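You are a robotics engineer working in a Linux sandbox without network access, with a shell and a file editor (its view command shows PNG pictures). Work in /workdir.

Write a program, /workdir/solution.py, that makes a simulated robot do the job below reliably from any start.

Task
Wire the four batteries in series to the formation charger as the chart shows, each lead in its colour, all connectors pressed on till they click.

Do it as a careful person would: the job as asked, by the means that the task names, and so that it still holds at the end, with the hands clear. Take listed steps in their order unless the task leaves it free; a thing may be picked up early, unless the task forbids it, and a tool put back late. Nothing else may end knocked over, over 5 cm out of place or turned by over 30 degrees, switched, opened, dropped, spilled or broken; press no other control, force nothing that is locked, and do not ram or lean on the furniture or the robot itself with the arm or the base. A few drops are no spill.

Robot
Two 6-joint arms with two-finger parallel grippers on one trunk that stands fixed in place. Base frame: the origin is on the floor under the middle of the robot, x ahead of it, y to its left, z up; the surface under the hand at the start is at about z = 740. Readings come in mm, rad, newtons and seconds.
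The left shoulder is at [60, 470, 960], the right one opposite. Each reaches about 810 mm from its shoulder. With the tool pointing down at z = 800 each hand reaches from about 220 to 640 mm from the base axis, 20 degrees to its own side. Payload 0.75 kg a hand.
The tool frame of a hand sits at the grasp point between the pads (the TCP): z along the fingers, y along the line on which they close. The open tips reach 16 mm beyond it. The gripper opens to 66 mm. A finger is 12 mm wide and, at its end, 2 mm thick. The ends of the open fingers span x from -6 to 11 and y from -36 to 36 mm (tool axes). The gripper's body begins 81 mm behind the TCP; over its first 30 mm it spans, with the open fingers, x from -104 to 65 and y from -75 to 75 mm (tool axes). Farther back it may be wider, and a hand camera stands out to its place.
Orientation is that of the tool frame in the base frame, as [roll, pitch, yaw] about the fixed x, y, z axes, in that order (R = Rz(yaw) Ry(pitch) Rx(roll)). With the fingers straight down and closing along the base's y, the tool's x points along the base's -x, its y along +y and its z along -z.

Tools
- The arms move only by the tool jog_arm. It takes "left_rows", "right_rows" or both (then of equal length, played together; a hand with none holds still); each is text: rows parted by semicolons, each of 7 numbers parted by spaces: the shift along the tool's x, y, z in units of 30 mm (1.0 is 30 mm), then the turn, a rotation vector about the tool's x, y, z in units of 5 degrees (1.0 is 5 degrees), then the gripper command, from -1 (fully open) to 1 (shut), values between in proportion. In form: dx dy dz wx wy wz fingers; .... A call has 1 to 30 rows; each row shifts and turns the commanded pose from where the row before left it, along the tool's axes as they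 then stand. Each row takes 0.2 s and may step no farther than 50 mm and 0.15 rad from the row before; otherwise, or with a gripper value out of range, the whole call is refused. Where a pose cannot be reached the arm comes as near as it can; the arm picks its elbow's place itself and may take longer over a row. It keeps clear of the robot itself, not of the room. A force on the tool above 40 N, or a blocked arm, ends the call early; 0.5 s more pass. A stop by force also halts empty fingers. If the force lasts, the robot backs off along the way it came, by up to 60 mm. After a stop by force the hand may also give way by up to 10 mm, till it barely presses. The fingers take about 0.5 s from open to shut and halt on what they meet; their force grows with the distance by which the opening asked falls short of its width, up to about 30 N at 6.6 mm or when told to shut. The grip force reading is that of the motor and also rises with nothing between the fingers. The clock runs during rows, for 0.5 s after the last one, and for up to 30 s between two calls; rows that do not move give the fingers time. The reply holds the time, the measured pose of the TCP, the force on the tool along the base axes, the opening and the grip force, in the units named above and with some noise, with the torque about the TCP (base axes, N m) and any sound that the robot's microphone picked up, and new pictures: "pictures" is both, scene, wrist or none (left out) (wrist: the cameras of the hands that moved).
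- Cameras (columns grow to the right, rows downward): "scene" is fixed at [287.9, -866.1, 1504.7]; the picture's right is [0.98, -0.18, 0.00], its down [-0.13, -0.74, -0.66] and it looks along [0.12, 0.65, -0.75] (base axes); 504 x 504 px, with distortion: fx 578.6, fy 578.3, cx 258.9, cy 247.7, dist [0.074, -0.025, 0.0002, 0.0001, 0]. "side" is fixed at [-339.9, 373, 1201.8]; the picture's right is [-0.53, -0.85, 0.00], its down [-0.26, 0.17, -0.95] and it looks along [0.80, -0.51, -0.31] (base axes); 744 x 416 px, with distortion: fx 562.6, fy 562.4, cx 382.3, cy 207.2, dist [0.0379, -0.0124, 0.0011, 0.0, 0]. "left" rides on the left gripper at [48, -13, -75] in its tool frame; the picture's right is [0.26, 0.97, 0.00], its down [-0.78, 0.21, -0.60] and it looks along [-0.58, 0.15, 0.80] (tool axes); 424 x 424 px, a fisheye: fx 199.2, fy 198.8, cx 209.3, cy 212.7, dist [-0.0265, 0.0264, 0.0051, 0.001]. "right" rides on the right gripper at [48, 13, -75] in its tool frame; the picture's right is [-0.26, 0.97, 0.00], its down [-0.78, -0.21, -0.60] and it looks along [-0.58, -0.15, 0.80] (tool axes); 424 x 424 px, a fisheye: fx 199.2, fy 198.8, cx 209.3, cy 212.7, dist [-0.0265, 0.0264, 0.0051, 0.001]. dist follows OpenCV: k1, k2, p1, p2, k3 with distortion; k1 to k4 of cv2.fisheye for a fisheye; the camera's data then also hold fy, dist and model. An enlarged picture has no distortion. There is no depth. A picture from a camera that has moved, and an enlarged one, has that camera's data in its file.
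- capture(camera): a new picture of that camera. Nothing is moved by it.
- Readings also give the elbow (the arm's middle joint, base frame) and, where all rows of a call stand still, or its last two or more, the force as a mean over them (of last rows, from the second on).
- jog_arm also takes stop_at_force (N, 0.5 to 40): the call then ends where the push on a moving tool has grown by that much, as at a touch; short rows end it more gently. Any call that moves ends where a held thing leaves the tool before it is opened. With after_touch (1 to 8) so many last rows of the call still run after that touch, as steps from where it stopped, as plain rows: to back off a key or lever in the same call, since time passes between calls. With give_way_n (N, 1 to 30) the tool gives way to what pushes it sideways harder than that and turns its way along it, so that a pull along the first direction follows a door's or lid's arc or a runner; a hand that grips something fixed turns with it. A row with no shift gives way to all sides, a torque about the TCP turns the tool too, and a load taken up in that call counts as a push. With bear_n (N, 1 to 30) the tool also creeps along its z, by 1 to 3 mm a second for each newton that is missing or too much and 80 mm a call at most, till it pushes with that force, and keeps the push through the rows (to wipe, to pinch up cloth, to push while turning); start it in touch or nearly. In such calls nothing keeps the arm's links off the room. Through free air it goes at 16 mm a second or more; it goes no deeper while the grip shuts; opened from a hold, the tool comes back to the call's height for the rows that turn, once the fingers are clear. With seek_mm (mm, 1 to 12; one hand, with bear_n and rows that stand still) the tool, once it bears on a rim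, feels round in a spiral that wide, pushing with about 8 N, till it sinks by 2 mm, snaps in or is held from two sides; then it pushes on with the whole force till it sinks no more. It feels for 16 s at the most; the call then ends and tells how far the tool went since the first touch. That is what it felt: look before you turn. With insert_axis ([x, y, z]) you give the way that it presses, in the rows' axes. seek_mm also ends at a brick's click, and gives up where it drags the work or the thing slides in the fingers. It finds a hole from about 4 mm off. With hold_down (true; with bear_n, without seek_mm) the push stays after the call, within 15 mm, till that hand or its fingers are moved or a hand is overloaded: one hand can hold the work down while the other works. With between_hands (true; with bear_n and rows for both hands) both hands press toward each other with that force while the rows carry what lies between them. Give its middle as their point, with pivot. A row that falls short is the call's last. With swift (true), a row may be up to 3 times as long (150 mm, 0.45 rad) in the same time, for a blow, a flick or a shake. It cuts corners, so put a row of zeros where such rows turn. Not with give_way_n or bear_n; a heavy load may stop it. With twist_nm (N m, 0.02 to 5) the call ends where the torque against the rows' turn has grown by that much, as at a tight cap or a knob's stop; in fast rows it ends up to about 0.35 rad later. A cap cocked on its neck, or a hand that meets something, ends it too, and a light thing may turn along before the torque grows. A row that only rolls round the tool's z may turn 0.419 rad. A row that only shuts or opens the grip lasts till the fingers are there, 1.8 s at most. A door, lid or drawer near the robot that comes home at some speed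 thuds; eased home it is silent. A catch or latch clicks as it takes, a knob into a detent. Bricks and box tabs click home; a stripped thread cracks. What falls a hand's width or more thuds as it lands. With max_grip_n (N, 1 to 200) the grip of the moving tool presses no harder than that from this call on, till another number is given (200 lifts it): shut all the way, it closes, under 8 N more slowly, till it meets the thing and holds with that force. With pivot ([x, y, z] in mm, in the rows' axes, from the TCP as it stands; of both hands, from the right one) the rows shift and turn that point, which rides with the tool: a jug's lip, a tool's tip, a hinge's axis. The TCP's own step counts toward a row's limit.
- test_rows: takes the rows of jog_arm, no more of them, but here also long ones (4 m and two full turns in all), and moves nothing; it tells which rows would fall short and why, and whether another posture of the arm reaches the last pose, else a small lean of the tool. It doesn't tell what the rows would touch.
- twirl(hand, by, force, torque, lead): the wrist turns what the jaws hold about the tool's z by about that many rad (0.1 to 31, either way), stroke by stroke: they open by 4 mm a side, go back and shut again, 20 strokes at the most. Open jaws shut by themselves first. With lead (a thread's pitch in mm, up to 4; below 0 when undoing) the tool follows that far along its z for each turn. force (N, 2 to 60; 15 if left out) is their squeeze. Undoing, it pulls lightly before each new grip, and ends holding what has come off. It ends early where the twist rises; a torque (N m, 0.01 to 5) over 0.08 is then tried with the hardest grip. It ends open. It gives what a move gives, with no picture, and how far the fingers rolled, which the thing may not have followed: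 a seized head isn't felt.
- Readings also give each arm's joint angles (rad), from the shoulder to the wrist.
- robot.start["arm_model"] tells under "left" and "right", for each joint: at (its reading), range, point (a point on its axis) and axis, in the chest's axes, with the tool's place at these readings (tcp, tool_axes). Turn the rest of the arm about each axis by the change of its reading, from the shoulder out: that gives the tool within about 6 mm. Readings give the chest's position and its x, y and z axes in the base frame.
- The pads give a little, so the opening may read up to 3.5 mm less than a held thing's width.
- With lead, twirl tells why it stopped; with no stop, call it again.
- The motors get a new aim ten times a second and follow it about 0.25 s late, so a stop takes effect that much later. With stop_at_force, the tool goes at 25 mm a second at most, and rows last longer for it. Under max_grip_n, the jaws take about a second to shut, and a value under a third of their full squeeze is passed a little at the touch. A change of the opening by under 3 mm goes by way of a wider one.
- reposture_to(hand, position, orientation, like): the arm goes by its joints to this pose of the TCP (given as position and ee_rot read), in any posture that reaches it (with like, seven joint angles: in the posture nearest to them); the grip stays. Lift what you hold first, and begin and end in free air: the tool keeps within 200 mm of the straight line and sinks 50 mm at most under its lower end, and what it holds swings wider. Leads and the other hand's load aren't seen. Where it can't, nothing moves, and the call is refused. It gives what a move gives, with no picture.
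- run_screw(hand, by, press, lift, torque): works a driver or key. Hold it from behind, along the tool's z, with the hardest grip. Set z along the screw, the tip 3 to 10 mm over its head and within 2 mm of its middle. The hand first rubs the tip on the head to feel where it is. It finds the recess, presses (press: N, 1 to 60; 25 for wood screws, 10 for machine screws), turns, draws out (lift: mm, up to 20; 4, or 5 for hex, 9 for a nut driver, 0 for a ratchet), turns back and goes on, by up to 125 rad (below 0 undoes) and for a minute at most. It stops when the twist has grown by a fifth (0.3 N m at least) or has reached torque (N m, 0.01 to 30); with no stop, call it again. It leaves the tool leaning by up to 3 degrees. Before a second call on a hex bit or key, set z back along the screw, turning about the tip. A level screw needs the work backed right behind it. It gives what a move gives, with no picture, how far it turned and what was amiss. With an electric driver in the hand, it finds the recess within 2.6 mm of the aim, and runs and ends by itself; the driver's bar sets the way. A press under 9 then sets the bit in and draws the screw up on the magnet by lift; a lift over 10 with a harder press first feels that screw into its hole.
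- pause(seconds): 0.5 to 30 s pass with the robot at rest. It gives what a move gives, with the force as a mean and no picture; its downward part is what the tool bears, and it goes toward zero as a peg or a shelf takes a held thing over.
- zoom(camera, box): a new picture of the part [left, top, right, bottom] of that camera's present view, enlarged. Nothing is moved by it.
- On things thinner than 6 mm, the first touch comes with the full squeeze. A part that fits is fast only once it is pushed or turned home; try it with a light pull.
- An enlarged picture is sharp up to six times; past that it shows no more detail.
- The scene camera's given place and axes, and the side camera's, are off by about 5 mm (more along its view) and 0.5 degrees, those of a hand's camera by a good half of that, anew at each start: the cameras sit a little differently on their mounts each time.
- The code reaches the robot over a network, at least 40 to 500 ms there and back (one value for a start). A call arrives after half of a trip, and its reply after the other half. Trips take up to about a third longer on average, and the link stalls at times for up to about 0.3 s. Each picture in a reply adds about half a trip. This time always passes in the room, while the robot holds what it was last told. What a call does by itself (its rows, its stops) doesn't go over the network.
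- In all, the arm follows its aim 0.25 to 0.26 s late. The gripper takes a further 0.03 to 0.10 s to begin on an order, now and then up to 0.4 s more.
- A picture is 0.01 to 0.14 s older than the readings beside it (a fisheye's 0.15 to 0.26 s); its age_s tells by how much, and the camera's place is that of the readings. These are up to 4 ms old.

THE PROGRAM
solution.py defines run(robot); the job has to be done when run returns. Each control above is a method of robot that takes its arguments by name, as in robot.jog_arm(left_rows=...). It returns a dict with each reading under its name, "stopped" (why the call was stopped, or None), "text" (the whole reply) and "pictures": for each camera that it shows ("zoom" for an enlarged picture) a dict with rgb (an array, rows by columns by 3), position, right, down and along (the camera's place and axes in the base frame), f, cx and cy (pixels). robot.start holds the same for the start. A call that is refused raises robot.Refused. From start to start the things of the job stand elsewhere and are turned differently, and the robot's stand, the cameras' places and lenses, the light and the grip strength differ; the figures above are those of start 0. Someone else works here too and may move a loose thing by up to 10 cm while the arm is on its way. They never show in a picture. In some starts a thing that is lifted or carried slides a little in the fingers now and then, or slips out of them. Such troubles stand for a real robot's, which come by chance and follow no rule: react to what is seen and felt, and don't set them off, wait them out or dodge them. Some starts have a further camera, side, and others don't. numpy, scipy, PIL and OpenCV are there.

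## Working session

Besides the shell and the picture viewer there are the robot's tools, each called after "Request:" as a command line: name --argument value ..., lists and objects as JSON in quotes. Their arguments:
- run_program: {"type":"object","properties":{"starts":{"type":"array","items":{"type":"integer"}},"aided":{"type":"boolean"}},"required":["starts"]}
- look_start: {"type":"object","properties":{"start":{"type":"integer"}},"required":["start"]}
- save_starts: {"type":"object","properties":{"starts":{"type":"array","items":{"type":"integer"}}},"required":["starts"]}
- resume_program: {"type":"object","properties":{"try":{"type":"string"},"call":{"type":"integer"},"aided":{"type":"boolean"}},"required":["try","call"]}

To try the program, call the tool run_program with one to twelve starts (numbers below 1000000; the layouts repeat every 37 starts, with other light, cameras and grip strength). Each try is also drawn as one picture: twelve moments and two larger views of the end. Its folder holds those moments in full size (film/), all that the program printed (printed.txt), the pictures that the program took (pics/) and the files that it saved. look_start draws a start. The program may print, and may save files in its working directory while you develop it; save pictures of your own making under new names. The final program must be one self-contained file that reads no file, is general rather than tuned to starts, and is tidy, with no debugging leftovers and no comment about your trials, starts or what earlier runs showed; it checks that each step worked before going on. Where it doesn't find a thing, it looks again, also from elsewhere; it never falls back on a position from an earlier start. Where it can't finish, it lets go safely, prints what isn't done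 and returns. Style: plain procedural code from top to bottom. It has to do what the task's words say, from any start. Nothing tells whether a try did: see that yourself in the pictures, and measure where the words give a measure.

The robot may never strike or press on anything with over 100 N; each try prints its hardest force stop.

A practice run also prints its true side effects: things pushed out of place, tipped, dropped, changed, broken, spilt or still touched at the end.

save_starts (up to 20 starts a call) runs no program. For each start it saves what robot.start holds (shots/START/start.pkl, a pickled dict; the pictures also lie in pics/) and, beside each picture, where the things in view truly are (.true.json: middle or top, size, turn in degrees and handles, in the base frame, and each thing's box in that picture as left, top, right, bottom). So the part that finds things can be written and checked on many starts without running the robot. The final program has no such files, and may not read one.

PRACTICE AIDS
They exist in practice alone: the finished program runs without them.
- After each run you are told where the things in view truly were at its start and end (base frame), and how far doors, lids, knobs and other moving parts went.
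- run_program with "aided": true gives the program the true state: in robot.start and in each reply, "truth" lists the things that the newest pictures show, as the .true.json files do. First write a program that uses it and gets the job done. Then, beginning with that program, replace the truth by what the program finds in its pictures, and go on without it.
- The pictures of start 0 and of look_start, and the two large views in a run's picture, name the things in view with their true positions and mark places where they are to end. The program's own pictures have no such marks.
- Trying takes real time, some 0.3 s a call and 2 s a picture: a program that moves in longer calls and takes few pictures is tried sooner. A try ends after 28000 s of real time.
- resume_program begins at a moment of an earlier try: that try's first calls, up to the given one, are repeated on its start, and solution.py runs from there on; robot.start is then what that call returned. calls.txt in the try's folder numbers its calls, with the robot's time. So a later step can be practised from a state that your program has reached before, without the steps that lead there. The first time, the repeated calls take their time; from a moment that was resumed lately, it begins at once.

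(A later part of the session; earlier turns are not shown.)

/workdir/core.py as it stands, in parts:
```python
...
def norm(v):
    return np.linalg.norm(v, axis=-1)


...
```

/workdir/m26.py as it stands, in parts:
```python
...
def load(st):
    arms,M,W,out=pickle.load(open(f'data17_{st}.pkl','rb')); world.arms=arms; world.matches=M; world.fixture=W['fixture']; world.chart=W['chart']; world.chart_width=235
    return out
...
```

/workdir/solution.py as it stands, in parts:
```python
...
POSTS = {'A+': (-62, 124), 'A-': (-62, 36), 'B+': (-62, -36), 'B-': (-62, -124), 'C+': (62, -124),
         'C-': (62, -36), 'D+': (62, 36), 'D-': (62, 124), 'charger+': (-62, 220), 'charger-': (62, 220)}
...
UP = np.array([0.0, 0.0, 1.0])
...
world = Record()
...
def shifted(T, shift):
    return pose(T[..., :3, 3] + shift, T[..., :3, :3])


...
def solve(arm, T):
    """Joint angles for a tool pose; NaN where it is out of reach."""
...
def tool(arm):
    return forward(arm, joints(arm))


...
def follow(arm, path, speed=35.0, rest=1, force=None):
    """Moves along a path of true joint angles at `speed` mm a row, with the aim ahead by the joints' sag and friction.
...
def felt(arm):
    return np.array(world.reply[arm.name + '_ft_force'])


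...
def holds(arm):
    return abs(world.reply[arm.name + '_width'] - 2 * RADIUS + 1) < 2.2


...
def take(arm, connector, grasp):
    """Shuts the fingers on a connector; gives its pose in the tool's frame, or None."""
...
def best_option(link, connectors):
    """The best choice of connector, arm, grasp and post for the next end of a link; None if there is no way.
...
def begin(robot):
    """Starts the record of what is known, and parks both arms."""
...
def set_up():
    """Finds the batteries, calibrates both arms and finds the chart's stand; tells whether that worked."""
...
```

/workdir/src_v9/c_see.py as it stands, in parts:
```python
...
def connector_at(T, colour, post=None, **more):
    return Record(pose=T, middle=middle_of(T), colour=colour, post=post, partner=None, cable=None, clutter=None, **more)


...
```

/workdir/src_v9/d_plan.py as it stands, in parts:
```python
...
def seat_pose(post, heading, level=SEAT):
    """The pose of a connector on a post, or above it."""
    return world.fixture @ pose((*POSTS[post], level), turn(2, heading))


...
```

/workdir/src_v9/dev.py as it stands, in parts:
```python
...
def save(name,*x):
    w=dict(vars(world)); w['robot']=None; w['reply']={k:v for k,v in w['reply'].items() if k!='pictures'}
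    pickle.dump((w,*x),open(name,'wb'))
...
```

View /workdir/view/a.png

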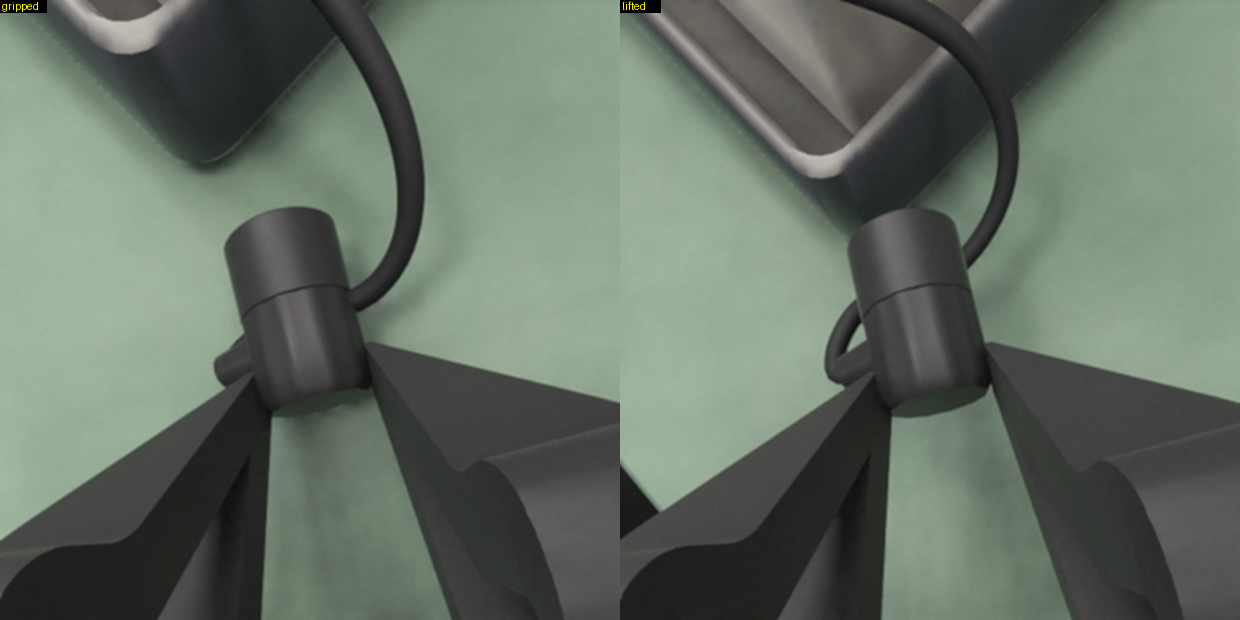

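```bash
cd /workdir; cat > probe3.py <<'E'
import numpy as np, os
from scipy.spatial.transform import Rotation as Ro
def run(robot):
    r=robot.start
    g=np.random.default_rng(int.from_bytes(os.urandom(4),'little'))
    rows=int(g.choice([4,5,5,9])); total=g.uniform(33,40)
    R=Ro.from_euler('xyz',r['right_ee_rot']).as_matrix(); d=R.T@np.array([*g.normal(0,2,2),total])/rows/30
    r=robot.jog_arm(right_rows=';'.join([f'{d[0]:.5f} {d[1]:.5f} {d[2]:.5f} 0 0 0 1']*rows+['0 0 0 0 0 0 1']))
    print(rows,round(total),{k:r[k] for k in ('right_position','right_ft_force','right_width','stopped')})
E
cp probe3.py solution.py
```

```text
(no output)
```

Request:
resume_program --try "032_start306" --call 475

```text
start 306: the program ran to its end; ended at 1009 s after 1 calls; force stops 0; side effects: form plug1b is still touched; picture: runs/039_start306/film.png
truly, at the start (base frame, mm): red lead middle [421.0, 268.0, 749.0]; red connector middle [324.0, 217.0, 756.0], turned 4.0 degrees; red connector middle [529.0, 261.0, 756.0], turned -172.0 degrees; black lead middle [448.0, -334.0, 752.0]; black connector middle [324.0, -373.0, 756.0], turned 13.0 degrees; black connector middle [529.0, -329.0, 756.0], turned -62.0 degrees; black lead middle [446.0, -374.0, 753.0]; black connector middle [334.0, -429.0, 756.0], turned 72.0 degrees; black connector middle [539.0, -385.0, 756.0], turned 64.0 degrees; black lead middle [448.0, -477.0, 749.0]; black connector middle [324.0, -483.0, 756.0], turned -8.0 degrees; black connector middle [528.0, -440.0, 756.0], turned -87.0 degrees; blue lead middle [458.0, 313.0, 751.0]; blue connector middle [334.0, 271.0, 756.0], turned -4.0 degrees; blue connector middle [539.0, 315.0, 756.0], turned 67.0 degrees
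truly, at the end (base frame, mm): red lead middle [439.0, 107.0, 841.0]; red connector middle [412.0, 24.0, 847.0], turned 76.0 degrees; red connector middle [413.0, 120.0, 847.0], turned 111.0 degrees; black lead middle [390.0, -242.0, 806.0]; black connector middle [413.0, -136.0, 847.0], turned -120.0 degrees; black connector middle [371.0, -298.0, 787.0], turned 152.0 degrees; black lead middle [446.0, -374.0, 753.0]; black connector middle [334.0, -429.0, 756.0], turned 72.0 degrees; black connector middle [539.0, -385.0, 756.0], turned 64.0 degrees; black lead middle [516.0, -144.0, 861.0]; black connector middle [537.0, -64.0, 848.0], turned -157.0 degrees; black connector middle [537.0, -136.0, 847.0], turned -60.0 degrees; blue lead middle [519.0, 123.0, 865.0]; blue connector middle [537.0, 24.0, 847.0], turned 103.0 degrees; blue connector middle [537.0, 120.0, 847.0], turned 53.0 degrees; knurled thumb nut middle [400.0, -590.0, 750.0], turned -90.0 degrees
9 40 {'right_position': [354.3, -311.0, 795.9], 'right_ft_force': [3.8, 0.3, -4.6], 'right_width': 20.7, 'stopped': None}
```

Request:
resume_program --try "032_start306" --call 475

```text
start 306: the program ran to its end; ended at 1008 s after 1 calls; force stops 0; side effects: form plug1b is still touched; picture: runs/040_start306/film.png
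truly, at the start (base frame, mm): red lead middle [421.0, 268.0, 749.0]; red connector middle [324.0, 217.0, 756.0], turned 4.0 degrees; red connector middle [529.0, 261.0, 756.0], turned -172.0 degrees; black lead middle [448.0, -334.0, 752.0]; black connector middle [324.0, -373.0, 756.0], turned 13.0 degrees; black connector middle [529.0, -329.0, 756.0], turned -62.0 degrees; black lead middle [446.0, -374.0, 753.0]; black connector middle [334.0, -429.0, 756.0], turned 72.0 degrees; black connector middle [539.0, -385.0, 756.0], turned 64.0 degrees; black lead middle [448.0, -477.0, 749.0]; black connector middle [324.0, -483.0, 756.0], turned -8.0 degrees; black connector middle [528.0, -440.0, 756.0], turned -87.0 degrees; blue lead middle [458.0, 313.0, 751.0]; blue connector middle [334.0, 271.0, 756.0], turned -4.0 degrees; blue connector middle [539.0, 315.0, 756.0], turned 67.0 degrees
truly, at the end (base frame, mm): red lead middle [439.0, 107.0, 841.0]; red connector middle [412.0, 24.0, 847.0], turned 76.0 degrees; red connector middle [413.0, 120.0, 847.0], turned 111.0 degrees; black lead middle [388.0, -237.0, 798.0]; black connector middle [413.0, -136.0, 847.0], turned -120.0 degrees; black connector middle [369.0, -300.0, 781.0], turned 151.0 degrees; black lead middle [446.0, -374.0, 753.0]; black connector middle [334.0, -429.0, 756.0], turned 72.0 degrees; black connector middle [539.0, -385.0, 756.0], turned 64.0 degrees; black lead middle [516.0, -144.0, 861.0]; black connector middle [537.0, -64.0, 848.0], turned -157.0 degrees; black connector middle [537.0, -136.0, 847.0], turned -60.0 degrees; blue lead middle [519.0, 123.0, 865.0]; blue connector middle [537.0, 24.0, 847.0], turned 103.0 degrees; blue connector middle [537.0, 120.0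, 847.0], turned 53.0 degrees; knurled thumb nut middle [400.0, -590.0, 750.0], turned -90.0 degrees
5 34 {'right_position': [352.7, -312.8, 790.1], 'right_ft_force': [3.6, 0.3, -4.8], 'right_width': 20.7, 'stopped': None}
```

Request:
resume_program --try "032_start306" --call 475

```text
start 306: the program ran to its end; ended at 1008 s after 1 calls; force stops 0; side effects: form plug1b is still touched; picture: runs/041_start306/film.png
truly, at the start (base frame, mm): red lead middle [421.0, 268.0, 749.0]; red connector middle [324.0, 217.0, 756.0], turned 4.0 degrees; red connector middle [529.0, 261.0, 756.0], turned -172.0 degrees; black lead middle [448.0, -334.0, 752.0]; black connector middle [324.0, -373.0, 756.0], turned 13.0 degrees; black connector middle [529.0, -329.0, 756.0], turned -62.0 degrees; black lead middle [446.0, -374.0, 753.0]; black connector middle [334.0, -429.0, 756.0], turned 72.0 degrees; black connector middle [539.0, -385.0, 756.0], turned 64.0 degrees; black lead middle [448.0, -477.0, 749.0]; black connector middle [324.0, -483.0, 756.0], turned -8.0 degrees; black connector middle [528.0, -440.0, 756.0], turned -87.0 degrees; blue lead middle [458.0, 313.0, 751.0]; blue connector middle [334.0, 271.0, 756.0], turned -4.0 degrees; blue connector middle [539.0, 315.0, 756.0], turned 67.0 degrees
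truly, at the end (base frame, mm): red lead middle [439.0, 107.0, 841.0]; red connector middle [412.0, 24.0, 847.0], turned 76.0 degrees; red connector middle [413.0, 120.0, 847.0], turned 111.0 degrees; black lead middle [389.0, -237.0, 801.0]; black connector middle [413.0, -136.0, 847.0], turned -120.0 degrees; black connector middle [369.0, -294.0, 783.0], turned 151.0 degrees; black lead middle [446.0, -374.0, 753.0]; black connector middle [334.0, -429.0, 756.0], turned 72.0 degrees; black connector middle [539.0, -385.0, 756.0], turned 64.0 degrees; black lead middle [516.0, -144.0, 861.0]; black connector middle [537.0, -64.0, 848.0], turned -157.0 degrees; black connector middle [537.0, -136.0, 847.0], turned -60.0 degrees; blue lead middle [519.0, 123.0, 865.0]; blue connector middle [537.0, 24.0, 847.0], turned 103.0 degrees; blue connector middle [537.0, 120.0, 847.0], turned 53.0 degrees; knurled thumb nut middle [400.0, -590.0, 750.0], turned -90.0 degrees
4 36 {'right_position': [352.8, -306.6, 791.8], 'right_ft_force': [3.7, -0.1, -4.8], 'right_width': 20.7, 'stopped': None}
```

Request:
resume_program --try "032_start306" --call 475

```text
start 306: the program ran to its end; ended at 1008 s after 1 calls; force stops 0; side effects: form plug1b is still touched; picture: runs/042_start306/film.png
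truly, at the start (base frame, mm): red lead middle [421.0, 268.0, 749.0]; red connector middle [324.0, 217.0, 756.0], turned 4.0 degrees; red connector middle [529.0, 261.0, 756.0], turned -172.0 degrees; black lead middle [448.0, -334.0, 752.0]; black connector middle [324.0, -373.0, 756.0], turned 13.0 degrees; black connector middle [529.0, -329.0, 756.0], turned -62.0 degrees; black lead middle [446.0, -374.0, 753.0]; black connector middle [334.0, -429.0, 756.0], turned 72.0 degrees; black connector middle [539.0, -385.0, 756.0], turned 64.0 degrees; black lead middle [448.0, -477.0, 749.0]; black connector middle [324.0, -483.0, 756.0], turned -8.0 degrees; black connector middle [528.0, -440.0, 756.0], turned -87.0 degrees; blue lead middle [458.0, 313.0, 751.0]; blue connector middle [334.0, 271.0, 756.0], turned -4.0 degrees; blue connector middle [539.0, 315.0, 756.0], turned 67.0 degrees
truly, at the end (base frame, mm): red lead middle [439.0, 107.0, 841.0]; red connector middle [412.0, 24.0, 847.0], turned 76.0 degrees; red connector middle [413.0, 120.0, 847.0], turned 111.0 degrees; black lead middle [389.0, -239.0, 802.0]; black connector middle [413.0, -136.0, 847.0], turned -120.0 degrees; black connector middle [370.0, -298.0, 784.0], turned 151.0 degrees; black lead middle [446.0, -374.0, 753.0]; black connector middle [334.0, -429.0, 756.0], turned 72.0 degrees; black connector middle [539.0, -385.0, 756.0], turned 64.0 degrees; black lead middle [516.0, -144.0, 861.0]; black connector middle [537.0, -64.0, 848.0], turned -157.0 degrees; black connector middle [537.0, -136.0, 847.0], turned -60.0 degrees; blue lead middle [519.0, 123.0, 865.0]; blue connector middle [537.0, 24.0, 847.0], turned 103.0 degrees; blue connector middle [537.0, 120.0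, 847.0], turned 53.0 degrees; knurled thumb nut middle [400.0, -590.0, 750.0], turned -90.0 degrees
4 39 {'right_position': [353.8, -310.4, 792.0], 'right_ft_force': [0.5, -0.4, -4.3], 'right_width': 20.7, 'stopped': None}
```

Request:
resume_program --try "032_start306" --call 475

```text
start 306: the program ran to its end; ended at 1008 s after 1 calls; force stops 0; side effects: form plug1b is still touched; picture: runs/043_start306/film.png
truly, at the start (base frame, mm): red lead middle [421.0, 268.0, 749.0]; red connector middle [324.0, 217.0, 756.0], turned 4.0 degrees; red connector middle [529.0, 261.0, 756.0], turned -172.0 degrees; black lead middle [448.0, -334.0, 752.0]; black connector middle [324.0, -373.0, 756.0], turned 13.0 degrees; black connector middle [529.0, -329.0, 756.0], turned -62.0 degrees; black lead middle [446.0, -374.0, 753.0]; black connector middle [334.0, -429.0, 756.0], turned 72.0 degrees; black connector middle [539.0, -385.0, 756.0], turned 64.0 degrees; black lead middle [448.0, -477.0, 749.0]; black connector middle [324.0, -483.0, 756.0], turned -8.0 degrees; black connector middle [528.0, -440.0, 756.0], turned -87.0 degrees; blue lead middle [458.0, 313.0, 751.0]; blue connector middle [334.0, 271.0, 756.0], turned -4.0 degrees; blue connector middle [539.0, 315.0, 756.0], turned 67.0 degrees
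truly, at the end (base frame, mm): red lead middle [439.0, 107.0, 841.0]; red connector middle [412.0, 24.0, 847.0], turned 76.0 degrees; red connector middle [413.0, 120.0, 847.0], turned 111.0 degrees; black lead middle [390.0, -239.0, 804.0]; black connector middle [413.0, -136.0, 847.0], turned -120.0 degrees; black connector middle [372.0, -296.0, 786.0], turned 152.0 degrees; black lead middle [446.0, -374.0, 753.0]; black connector middle [334.0, -429.0, 756.0], turned 72.0 degrees; black connector middle [539.0, -385.0, 756.0], turned 64.0 degrees; black lead middle [516.0, -144.0, 861.0]; black connector middle [537.0, -64.0, 848.0], turned -157.0 degrees; black connector middle [537.0, -136.0, 847.0], turned -60.0 degrees; blue lead middle [519.0, 123.0, 865.0]; blue connector middle [537.0, 24.0, 847.0], turned 103.0 degrees; blue connector middle [537.0, 120.0, 847.0], turned 53.0 degrees; knurled thumb nut middle [400.0, -590.0, 750.0], turned -90.0 degrees
5 40 {'right_position': [355.4, -308.6, 794.7], 'right_ft_force': [3.0, -0.1, -4.4], 'right_width': 20.9, 'stopped': None}
```

```bash
cd /workdir; cp final_v9.py solution.py
```

```text
(no output)
```

```bash
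cd /workdir; cmp solution.py runs/032_start311/solution.py && echo "solution.py = the tried file"; python3 -c "import ast;ast.parse(open('solution.py').read())"; grep -n "open(\|pickle\|json\|truth" solution.py; for s in $(seq 300 311); do echo -n "$s:$(wc -c < runs/032_start$s/printed.txt) "; done; echo; python3 - <<'E'
from PIL import Image, ImageDraw
import os
out=Image.new('RGB',(4*480,3*480))
for k,s in enumerate(range(300,312)):
    d=f'runs/032_start{s}/film/'; im=Image.open(d+sorted(os.listdir(d))[-1]).convert('RGB')
    im=im.resize((480,int(480*im.height/im.width)),Image.LANCZOS); ImageDraw.Draw(im).text((4,4),str(s),fill=(255,255,0))
    out.paste(im,(k%4*480,k//4*480))
out.save('view/a.png'); print(Image.open('runs/032_start311/film.png').size)
E
```

```text
solution.py = the tried file
300:0 301:0 302:0 303:0 304:0 305:0 306:0 307:0 308:0 309:0 310:0 311:0 
(1280, 1000)
```

View /workdir/view/a.png

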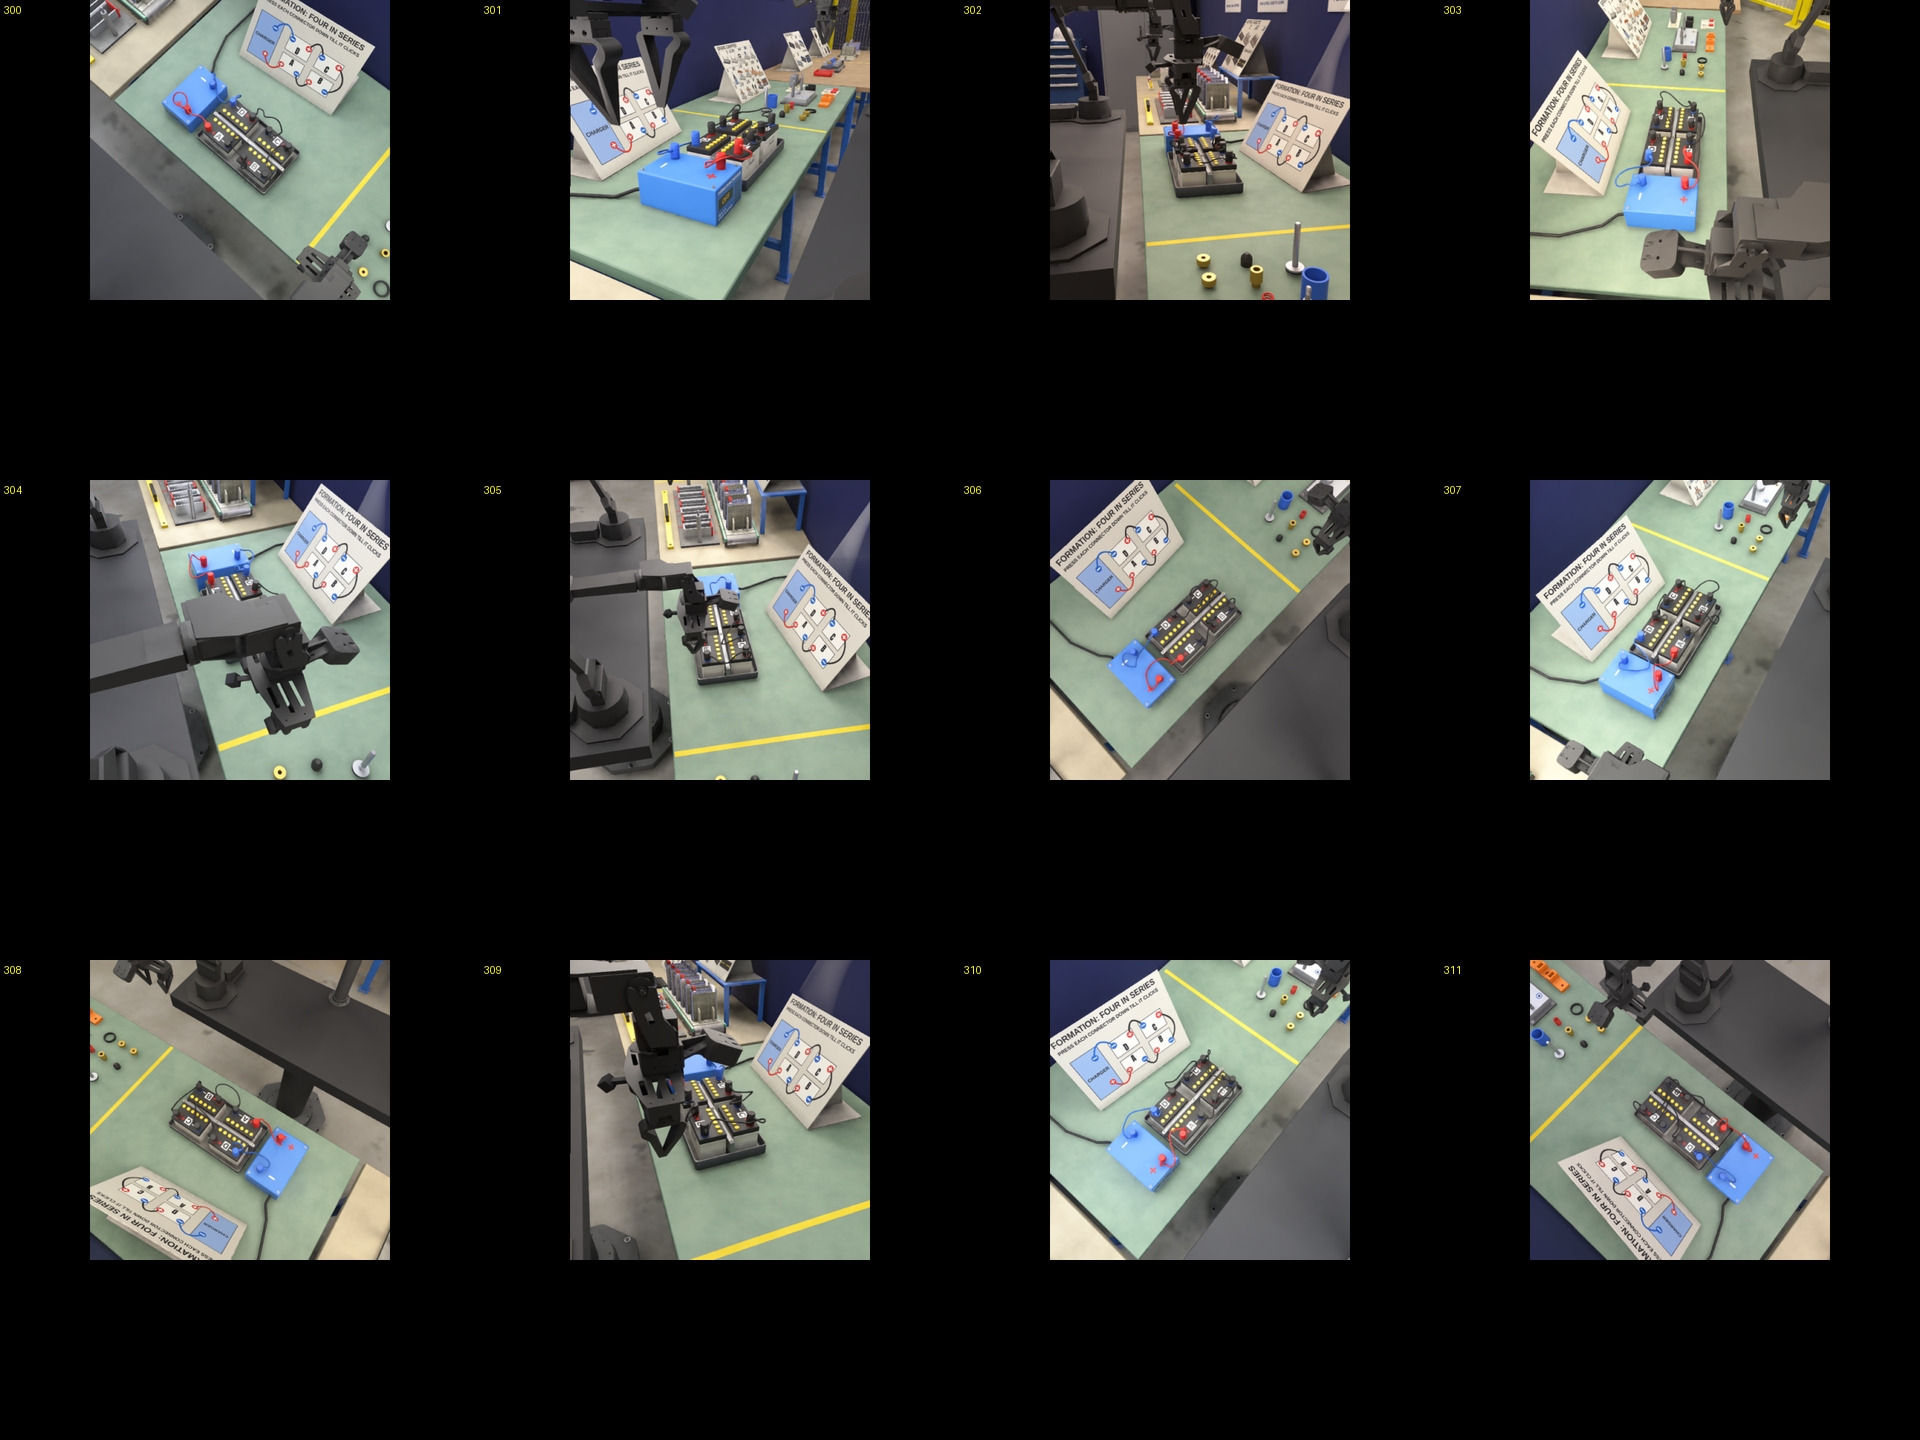

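View /workdir/runs/032_start311/film.png

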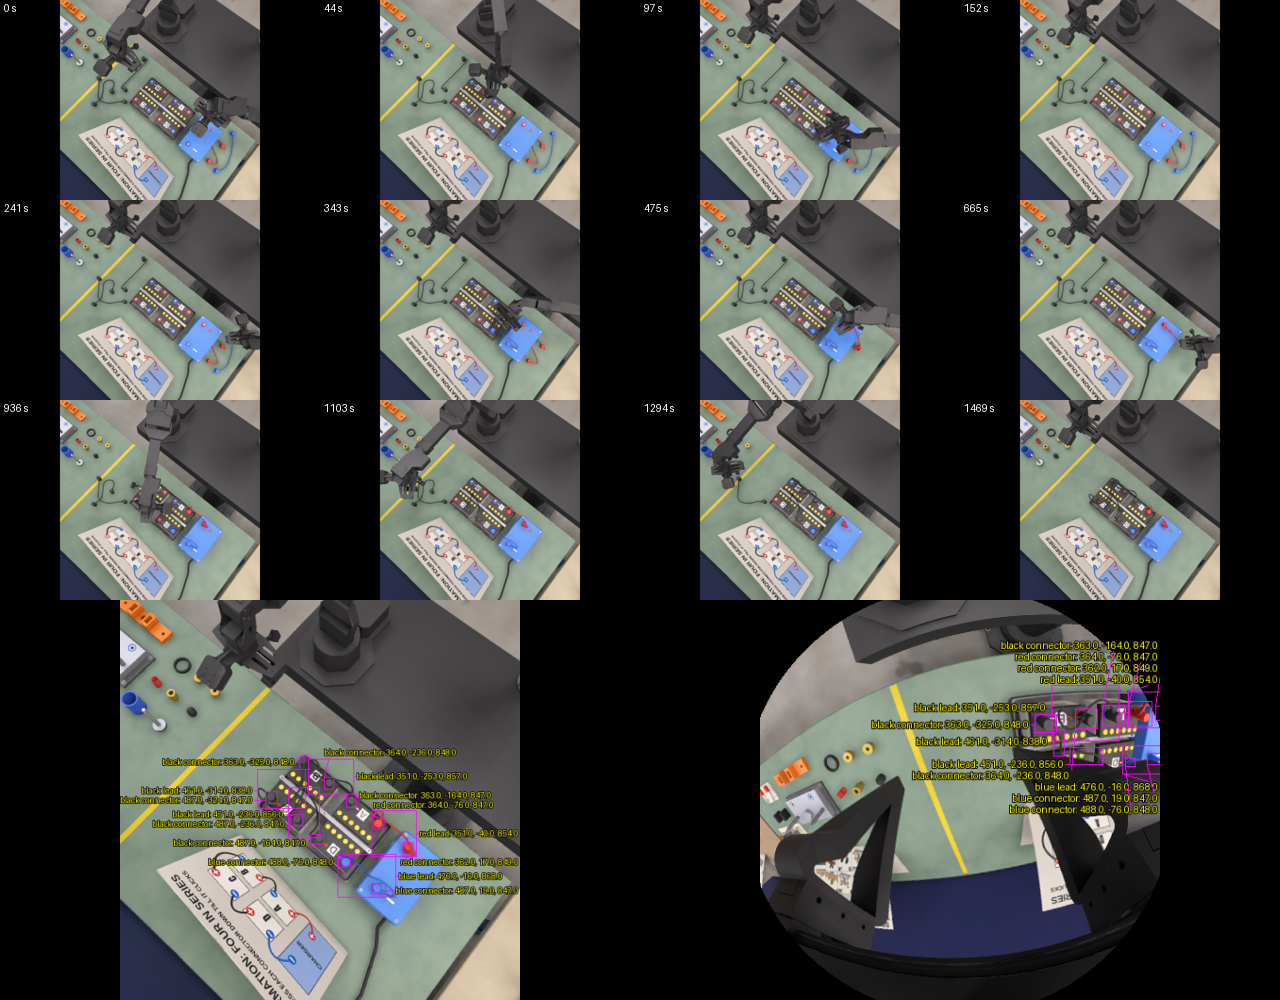

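View /workdir/runs/032_start302/film.png

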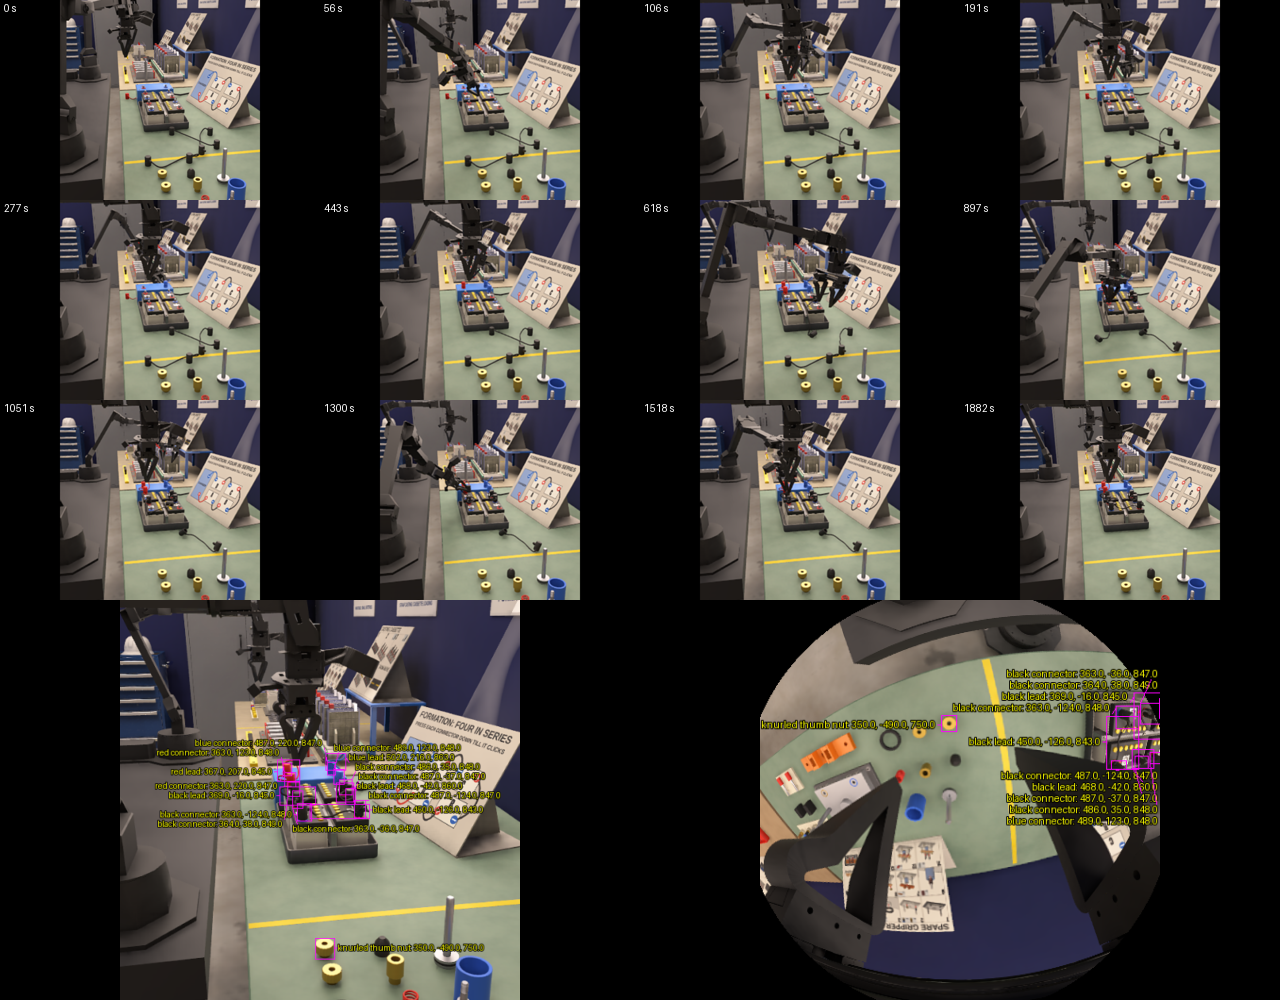

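```bash
cd /workdir; cat > u2.py <<'E'
import json,glob,numpy as np,cv2
from PIL import Image, ImageDraw
def crops(s,P,n=6):
    F=sorted([f for f in glob.glob(f'runs/032_start{s}/pics/*.png') if 'left' in f or 'right' in f],key=lambda f:int(f.split('/')[-1].split('_')[0]))[-14:]
    out=[]
    for f in F:
        j=json.load(open(f[:-4]+'.json')); R=np.array([j['right'],j['down'],j['along']]); l=R@(np.array(P)-j['position'])
        th=np.arctan2(np.hypot(l[0],l[1]),l[2]); u=l[:2]/np.hypot(l[0],l[1])*th*j['f']+(j['cx'],j['cy'])
        if th<0.95 and u[1]<300:
            im=Image.open(f).convert('RGB').crop((int(u[0]-40),int(u[1]-40),int(u[0]+40),int(u[1]+40))).resize((320,320),Image.BICUBIC)
            ImageDraw.Draw(im).text((3,3),f'{s} '+f.split('/')[-1]+' %d'%np.linalg.norm(l),fill=(255,255,0)); out.append((np.linalg.norm(l),im))
    return [im for _,im in sorted(out,key=lambda a:a[0])[:n]]
A=crops(311,(362,17,849),5);B=crops(302,(364,38,849),5)
o=Image.new('RGB',(1600,640))
for r,L in enumerate((A,B)):
    for k,im in enumerate(L): o.paste(im,(320*k,320*r))
o.save('view/a.png')
E
python3 u2.py; tail -3 runs/032_start311/calls.txt runs/032_start302/calls.txt; cat src/z_run.py
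```

```text
def begin(robot):
    """Starts the record of what is known, and parks both arms."""
    world.robot, world.arms = robot, [new_arm(name, robot.start) for name in ('left', 'right')]
    world.links = [Record(colour=colour, posts=posts, outward=np.radians(outward), spots=None, setbacks=0, clearings=0)
                   for colour, posts, outward in WIRING]
    world.fixture = world.chart = None
    world.matches, world.loose, world.phantoms, world.plugged = [], [], [], {}
    world.clicks = world.pops = 0
    note(robot.start)
    for arm in world.arms:
        resume(arm)
        park(arm)


def set_up():
    """Finds the batteries, calibrates both arms and finds the chart's stand; tells whether that worked."""
    first, views = find_fixture() or find_fixture(), []
    if first is None:
        return False
    for arm in sorted(world.arms, key=lambda arm: arm is not first):
        make_way(arm)
        more = calibrate_arm(arm) or calibrate_arm(arm)
        if not more:
            return False
        views += more
    for view in views:
        aim_view(view)
        classify(view)
    find_chart(views + survey(LOOKOUTS['strips']))
    return True


def working_order():
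    """The charger's leads first, so that neither's cable hangs over the other's connectors; then the black ones."""
    observe('blue')

    def hindrance(link):
        return covering(link, [other for other in world.loose if other.colour != link.colour])

    return sorted(world.links[:2], key=hindrance) + world.links[2:]


def run(robot):
    begin(robot)
    if set_up():
        links = working_order()
        for _ in range(3):
            for link in links:
                wire(link)
            check_posts()
            if all(map(done, links)) or world.reply['time'] > PATIENCE:
                break
    else:
        print('The batteries could not be located.')
    for arm in world.arms:
        park(arm)
    for link in world.links:
        if not done(link):
            print(f'Not done: the {link.colour} lead from {link.posts[0]} to {link.posts[1]}.')
tail: option used in invalid context -- 3
```

View /workdir/view/a.png

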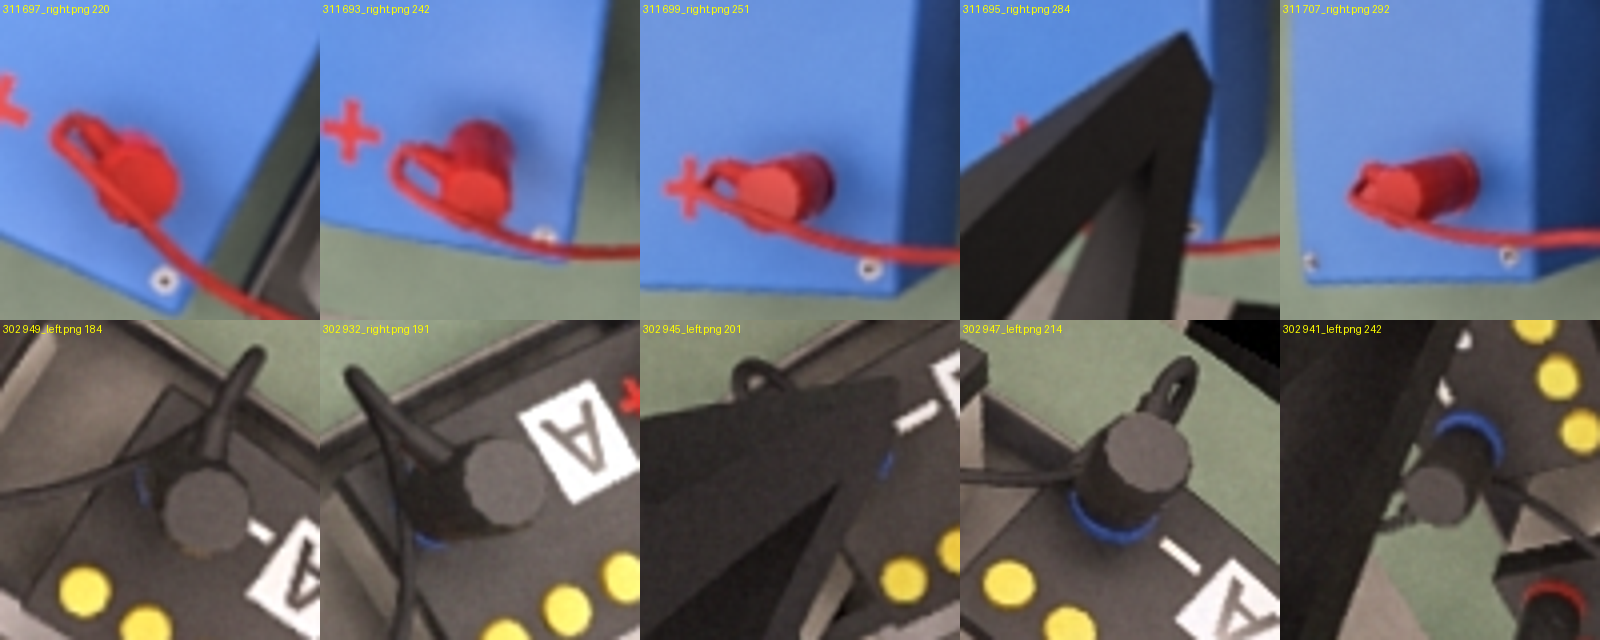

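```bash
cd /workdir; tail -n 1 runs/032_start311/calls.txt; tail -n 1 runs/032_start302/calls.txt; cat > mkpull.py <<'E'
import sys
post,colour,heading=sys.argv[1],sys.argv[2],float(sys.argv[3])
src=open('final_v9.py').read()
src=src[:src.index('def run(robot):')]
src+=f'''
def run(robot):
    print('keys', 'arm_model' in robot.start)
    if 'arm_model' not in robot.start:
        robot.start['arm_model'] = {{'left': {{'point': [0, [60, 470, 0]]}}, 'right': {{'point': [0, [60, -470, 0]]}}}}
    begin(robot)
    world.plugged = {{p: None for p in POSTS}}
    print('set up', set_up(), world.fixture[:3, 3], 'clicks', world.clicks, 'pops', world.pops)
    post = {post!r}
    link = next(l for l in world.links if post in l.posts)
    for l in world.links:
        for p in l.posts:
            world.plugged[p] = connector_at(seat_pose(p, np.radians({heading})), l.colour, p)
            world.plugged[p].clicked = True
    end = world.plugged.pop(post)
    world.loose, world.tried, world.failed_grasps, world.phantoms = [], [], [], []
    for attempt in range(3):
        option = best_option(link, [end])
        held = take(option.arm, end, option.grasp)
        print('held', held is not None, 'clicks', world.clicks, 'pops', world.pops, world.reply['time'])
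        if held is not None:
            arm = option.arm
            for force in range(5, 36, 5):
                follow(arm, [solve(arm, shifted(tool(arm), 2 * UP))], rest=2, force=-force)
                print(force, tool(arm)[2, 3].round(1), felt(arm), world.reply.get('heard'), holds(arm))
                if world.pops or not holds(arm):
                    return
            return
'''
open('solution.py','w').write(src)
E
python3 - <<'E'
import pickle,numpy as np
st=pickle.load(open('/workdir/shots/0/start.pkl','rb'))
print(st['chest position'],[st['arm_model'][n]['point'][1] for n in ('left','right')])
E
grep -n "def connector_at" -A8 src/*.py; grep -n "def ends_on" -A3 src/*.py; grep -n "world.plugged" src/b_cal.py src/c_see.py src/d_plan.py; grep -n "def find_fixture" -A28 src/b_cal.py;  grep -n "def match_posts" -A32 src/b_cal.py
```

```text
656 1469.3 s jog_arm
888 1881.9 s jog_arm
[-0.1, -0.0, 959.9] [[60.0, 470.0, 0.0], [60.0, -470.0, 0.0]]
src/c_see.py:165:def connector_at(T, colour, post=None, **more):
src/c_see.py-166-    return Record(pose=T, middle=middle_of(T), colour=colour, post=post, partner=None, cable=None, clutter=None, **more)
src/c_see.py-167-
src/c_see.py-168-
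src/c_see.py-169-def hollowness(views, T, level):
src/c_see.py-170-    """From -1 to 1, how surely the pictures show the face of a connector at this level as flat or as having a bore."""
src/c_see.py-171-    ring, outward, total = turn(2, HEADINGS[::3])[:, :, 0], np.sign(level - HEIGHT / 2) * T[:3, 2], 0.0
src/c_see.py-172-    for view in views:
src/c_see.py-173-        way = view.pose[:3, 3] - place(T, (0, 0, level))
src/d_plan.py:92:def ends_on(link):
src/d_plan.py-93-    """The connectors that are on a link's posts."""
src/d_plan.py-94-    return [world.plugged[post] for post in link.posts if post in world.plugged]
src/d_plan.py-95-
src/d_plan.py:94:    return [world.plugged[post] for post in link.posts if post in world.plugged]
107:def find_fixture():
108-    """Looks over the table from several places till the caps are found; gives the arm that saw them."""
109-    left, right = world.arms
110-    places = [(right, 440, -50, 0.0, 0.3), (right, 400, -100, 0.3, 0.5), (left, 400, -50, -0.6, 0.5),
111-              (right, 400, -150, 0.3, 0.1), (left, 400, 60, -0.3, 0.1), (right, 450, -280, 0.3, 0.3),
112-              (left, 450, 200, -0.3, 0.3)]
113-    for arm, x, y, heading, tilt in places:
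114-        travel(arm, solve(arm, pose((x, y, 1035), turn(2, heading) @ turn(1, -tilt) @ DOWN)))
115-        if sight_fixture(arm, 2000)[1]:
116-            world.chart, world.chart_width = world.fixture @ pose((150, 0, 0)), 400.0
117-            return arm
118-        park(arm)
119-    return None
120-
121-
122-def varied_postures(arm, spot, distances, count):
123-    """Postures as different as can be, from which the hand's camera looks down on a spot of the tray's frame."""
124-    q, sight = vantage_points(arm, place(world.fixture, (*spot, POST_FOOT)), distances, room=55)
125-    good = (sight[:, 2] < max(-0.85, np.percentile(sight[:, 2], 40))) & (abs(q[:, 5]) < 2.4)
126-    q, sight = q[good], sight[good]
127-    scaled = q * (3, 2, 2, 1, 1.5, 0.6)
128-    chosen = [np.argmin(sight[:, 2] + 0.3 * abs(q[:, 3]) + 0.3 * abs(q[:, 5]))]
129-    while len(chosen) < count:
130-        chosen.append(norm(scaled[:, None] - scaled[chosen]).min(1).argmax())
131-    return list(q[chosen])
132-
133-
134-def calibrate_arm(arm):
135-    """Calibrates an arm on the caps, then finely on the posts; gives the pictures, or None if too few show caps."""
53:def match_posts(view):
54-    """Finds the bright tops of the posts near where they are expected."""
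55-    across = np.arange(-13, 13.1, 0.25)
56-    patch, hand = np.column_stack(combinations(across, across, [POST_TOP])), hand_mask(view)
57-    radius = norm(patch[:, :2]).reshape(len(across), -1)[24:-24, 24:-24]
58-    shapes = np.float32([ramp(radius, 5.0, 4.4), ramp(radius, 7.0, 6.5) - ramp(radius, 5.0, 4.4)])
59-    marks, uv = [], []
60-    for x, y in POSTS.values():
61-        points = place(world.fixture, patch + (x, y, 0))
62-        way, at = points.mean(0) - view.pose[:3, 3], project(view, points)
63-        if way[2] < -0.6 * norm(way) and norm(way) < 270 and sample(hand, at, 255).mean() < 20:
64-            image = sample(view.rgb, at).min(1).reshape(len(across), -1).astype(np.float32)
65-            disc, ring = (cv2.matchTemplate(image, shape / shape.sum(), cv2.TM_CCORR) for shape in shapes)
66-            best = np.unravel_index((disc - 0.5 * ring).argmax(), disc.shape)
67-            off = (np.array(best) - 24) / 4
68-            if abs(off).max() < 5.5 and disc[best] - ring[best] > max(38, 70 - 0.5 * ring[best]):
69-                marks.append((x, y, POST_TOP))
70-                uv.append(project(view, place(world.fixture, np.append(off + (x, y), POST_TOP))))
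71-    return Record(view=view, marks=np.array(marks), uv=np.array(uv), caps=False) if marks else None
72-
73-
74-def calibrate():
75-    """Fits the joints' offsets, the cameras' mounts, the tray's place and the caps' seeming height to all marks."""
76-    spread = np.concatenate([np.tile([0.04] * 6 + [2.0, 2.0, 3.0] + [0.005] * 3, 2), [300, 300, 0.02, 1.5]])
77-    prior = np.concatenate([np.zeros(24), world.matches[0].middle[:2], [0, 0]])
78-
79-    def misses(x):
80-        for arm, part in zip(world.arms, (x[:12], x[12:24])):
81-            arm.offset, arm.mount_error = part[:6].copy(), part[6:].copy()
82-        world.fixture = pose((x[24], x[25], 0), turn(2, x[26]))
83-        for match in world.matches:
84-            aim_view(match.view)
85-            match.miss = project(match.view, place(world.fixture, match.marks + match.caps * x[27] * UP)) - match.uv
```

```bash
cd /workdir; python3 mkpull.py 'charger+' red 80; python3 -c "import ast;ast.parse(open('solution.py').read())"
```

```text
(no output)
```

Request:
resume_program --try "032_start311" --call 656

```text
start 311: the program ran to its end; ended at 1630 s after 72 calls; force stops 0; side effects: form plug0a is still touched; picture: runs/044_start311/film.png
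truly, at the start (base frame, mm): red lead middle [408.0, 160.0, 748.0]; red connector middle [374.0, 167.0, 756.0], turned 87.0 degrees; red connector middle [478.0, 160.0, 756.0], turned 106.0 degrees; black lead middle [375.0, -452.0, 758.0]; black connector middle [273.0, -474.0, 756.0], turned 120.0 degrees; black connector middle [479.0, -429.0, 756.0], turned -68.0 degrees; black lead middle [543.0, -519.0, 749.0]; black connector middle [536.0, -478.0, 756.0], turned -155.0 degrees; black connector middle [651.0, -501.0, 756.0], turned 169.0 degrees; black lead middle [583.0, -487.0, 758.0]; black connector middle [527.0, -587.0, 756.0], turned 44.0 degrees; black connector middle [531.0, -384.0, 756.0], turned -48.0 degrees; blue lead middle [403.0, 222.0, 753.0]; blue connector middle [285.0, 171.0, 756.0], turned 34.0 degrees; blue connector middle [489.0, 218.0, 756.0], turned -23.0 degrees; wiring chart middle [727.0, -145.0, 873.0], turned -96.0 degrees
truly, at the end (base frame, mm): red lead middle [352.0, -41.0, 861.0]; red connector middle [364.0, 14.0, 865.0], turned 64.0 degrees; red connector middle [364.0, -76.0, 847.0], turned -173.0 degrees; black lead middle [451.0, -236.0, 856.0]; black connector middle [487.0, -164.0, 847.0], turned -64.0 degrees; black connector middle [487.0, -236.0, 847.0], turned -74.0 degrees; black lead middle [351.0, -253.0, 857.0]; black connector middle [364.0, -236.0, 848.0], turned -104.0 degrees; black connector middle [363.0, -164.0, 847.0], turned -148.0 degrees; black lead middle [461.0, -314.0, 838.0]; black connector middle [487.0, -324.0, 847.0], turned -92.0 degrees; black connector middle [363.0, -325.0, 848.0], turned 47.0 degrees; blue lead middle [476.0, -16.0, 868.0]; blue connector middle [487.0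, 19.0, 847.0], turned 98.0 degrees; blue connector middle [488.0, -76.0, 848.0], turned -89.0 degrees; knurled thumb nut middle [350.0, -690.0, 750.0], turned -90.0 degrees
keys True
set up True [ 420.47028496 -201.4912758     0.        ] clicks 0 pops 0
held True clicks 0 pops 0 1627.0
5 858.0 [-2.9  4.7 -7. ] None True
10 871.0 [ 0.8 -0.8 -4.4] pop True
```

```bash
cd /workdir; cp final_v9.py solution.py
```

```text
(no output)
```

```bash
cd /workdir; cmp solution.py runs/032_start311/solution.py && echo "solution.py is the tried file"; wc -l solution.py
```

```text
solution.py is the tried file
2012 solution.py
```

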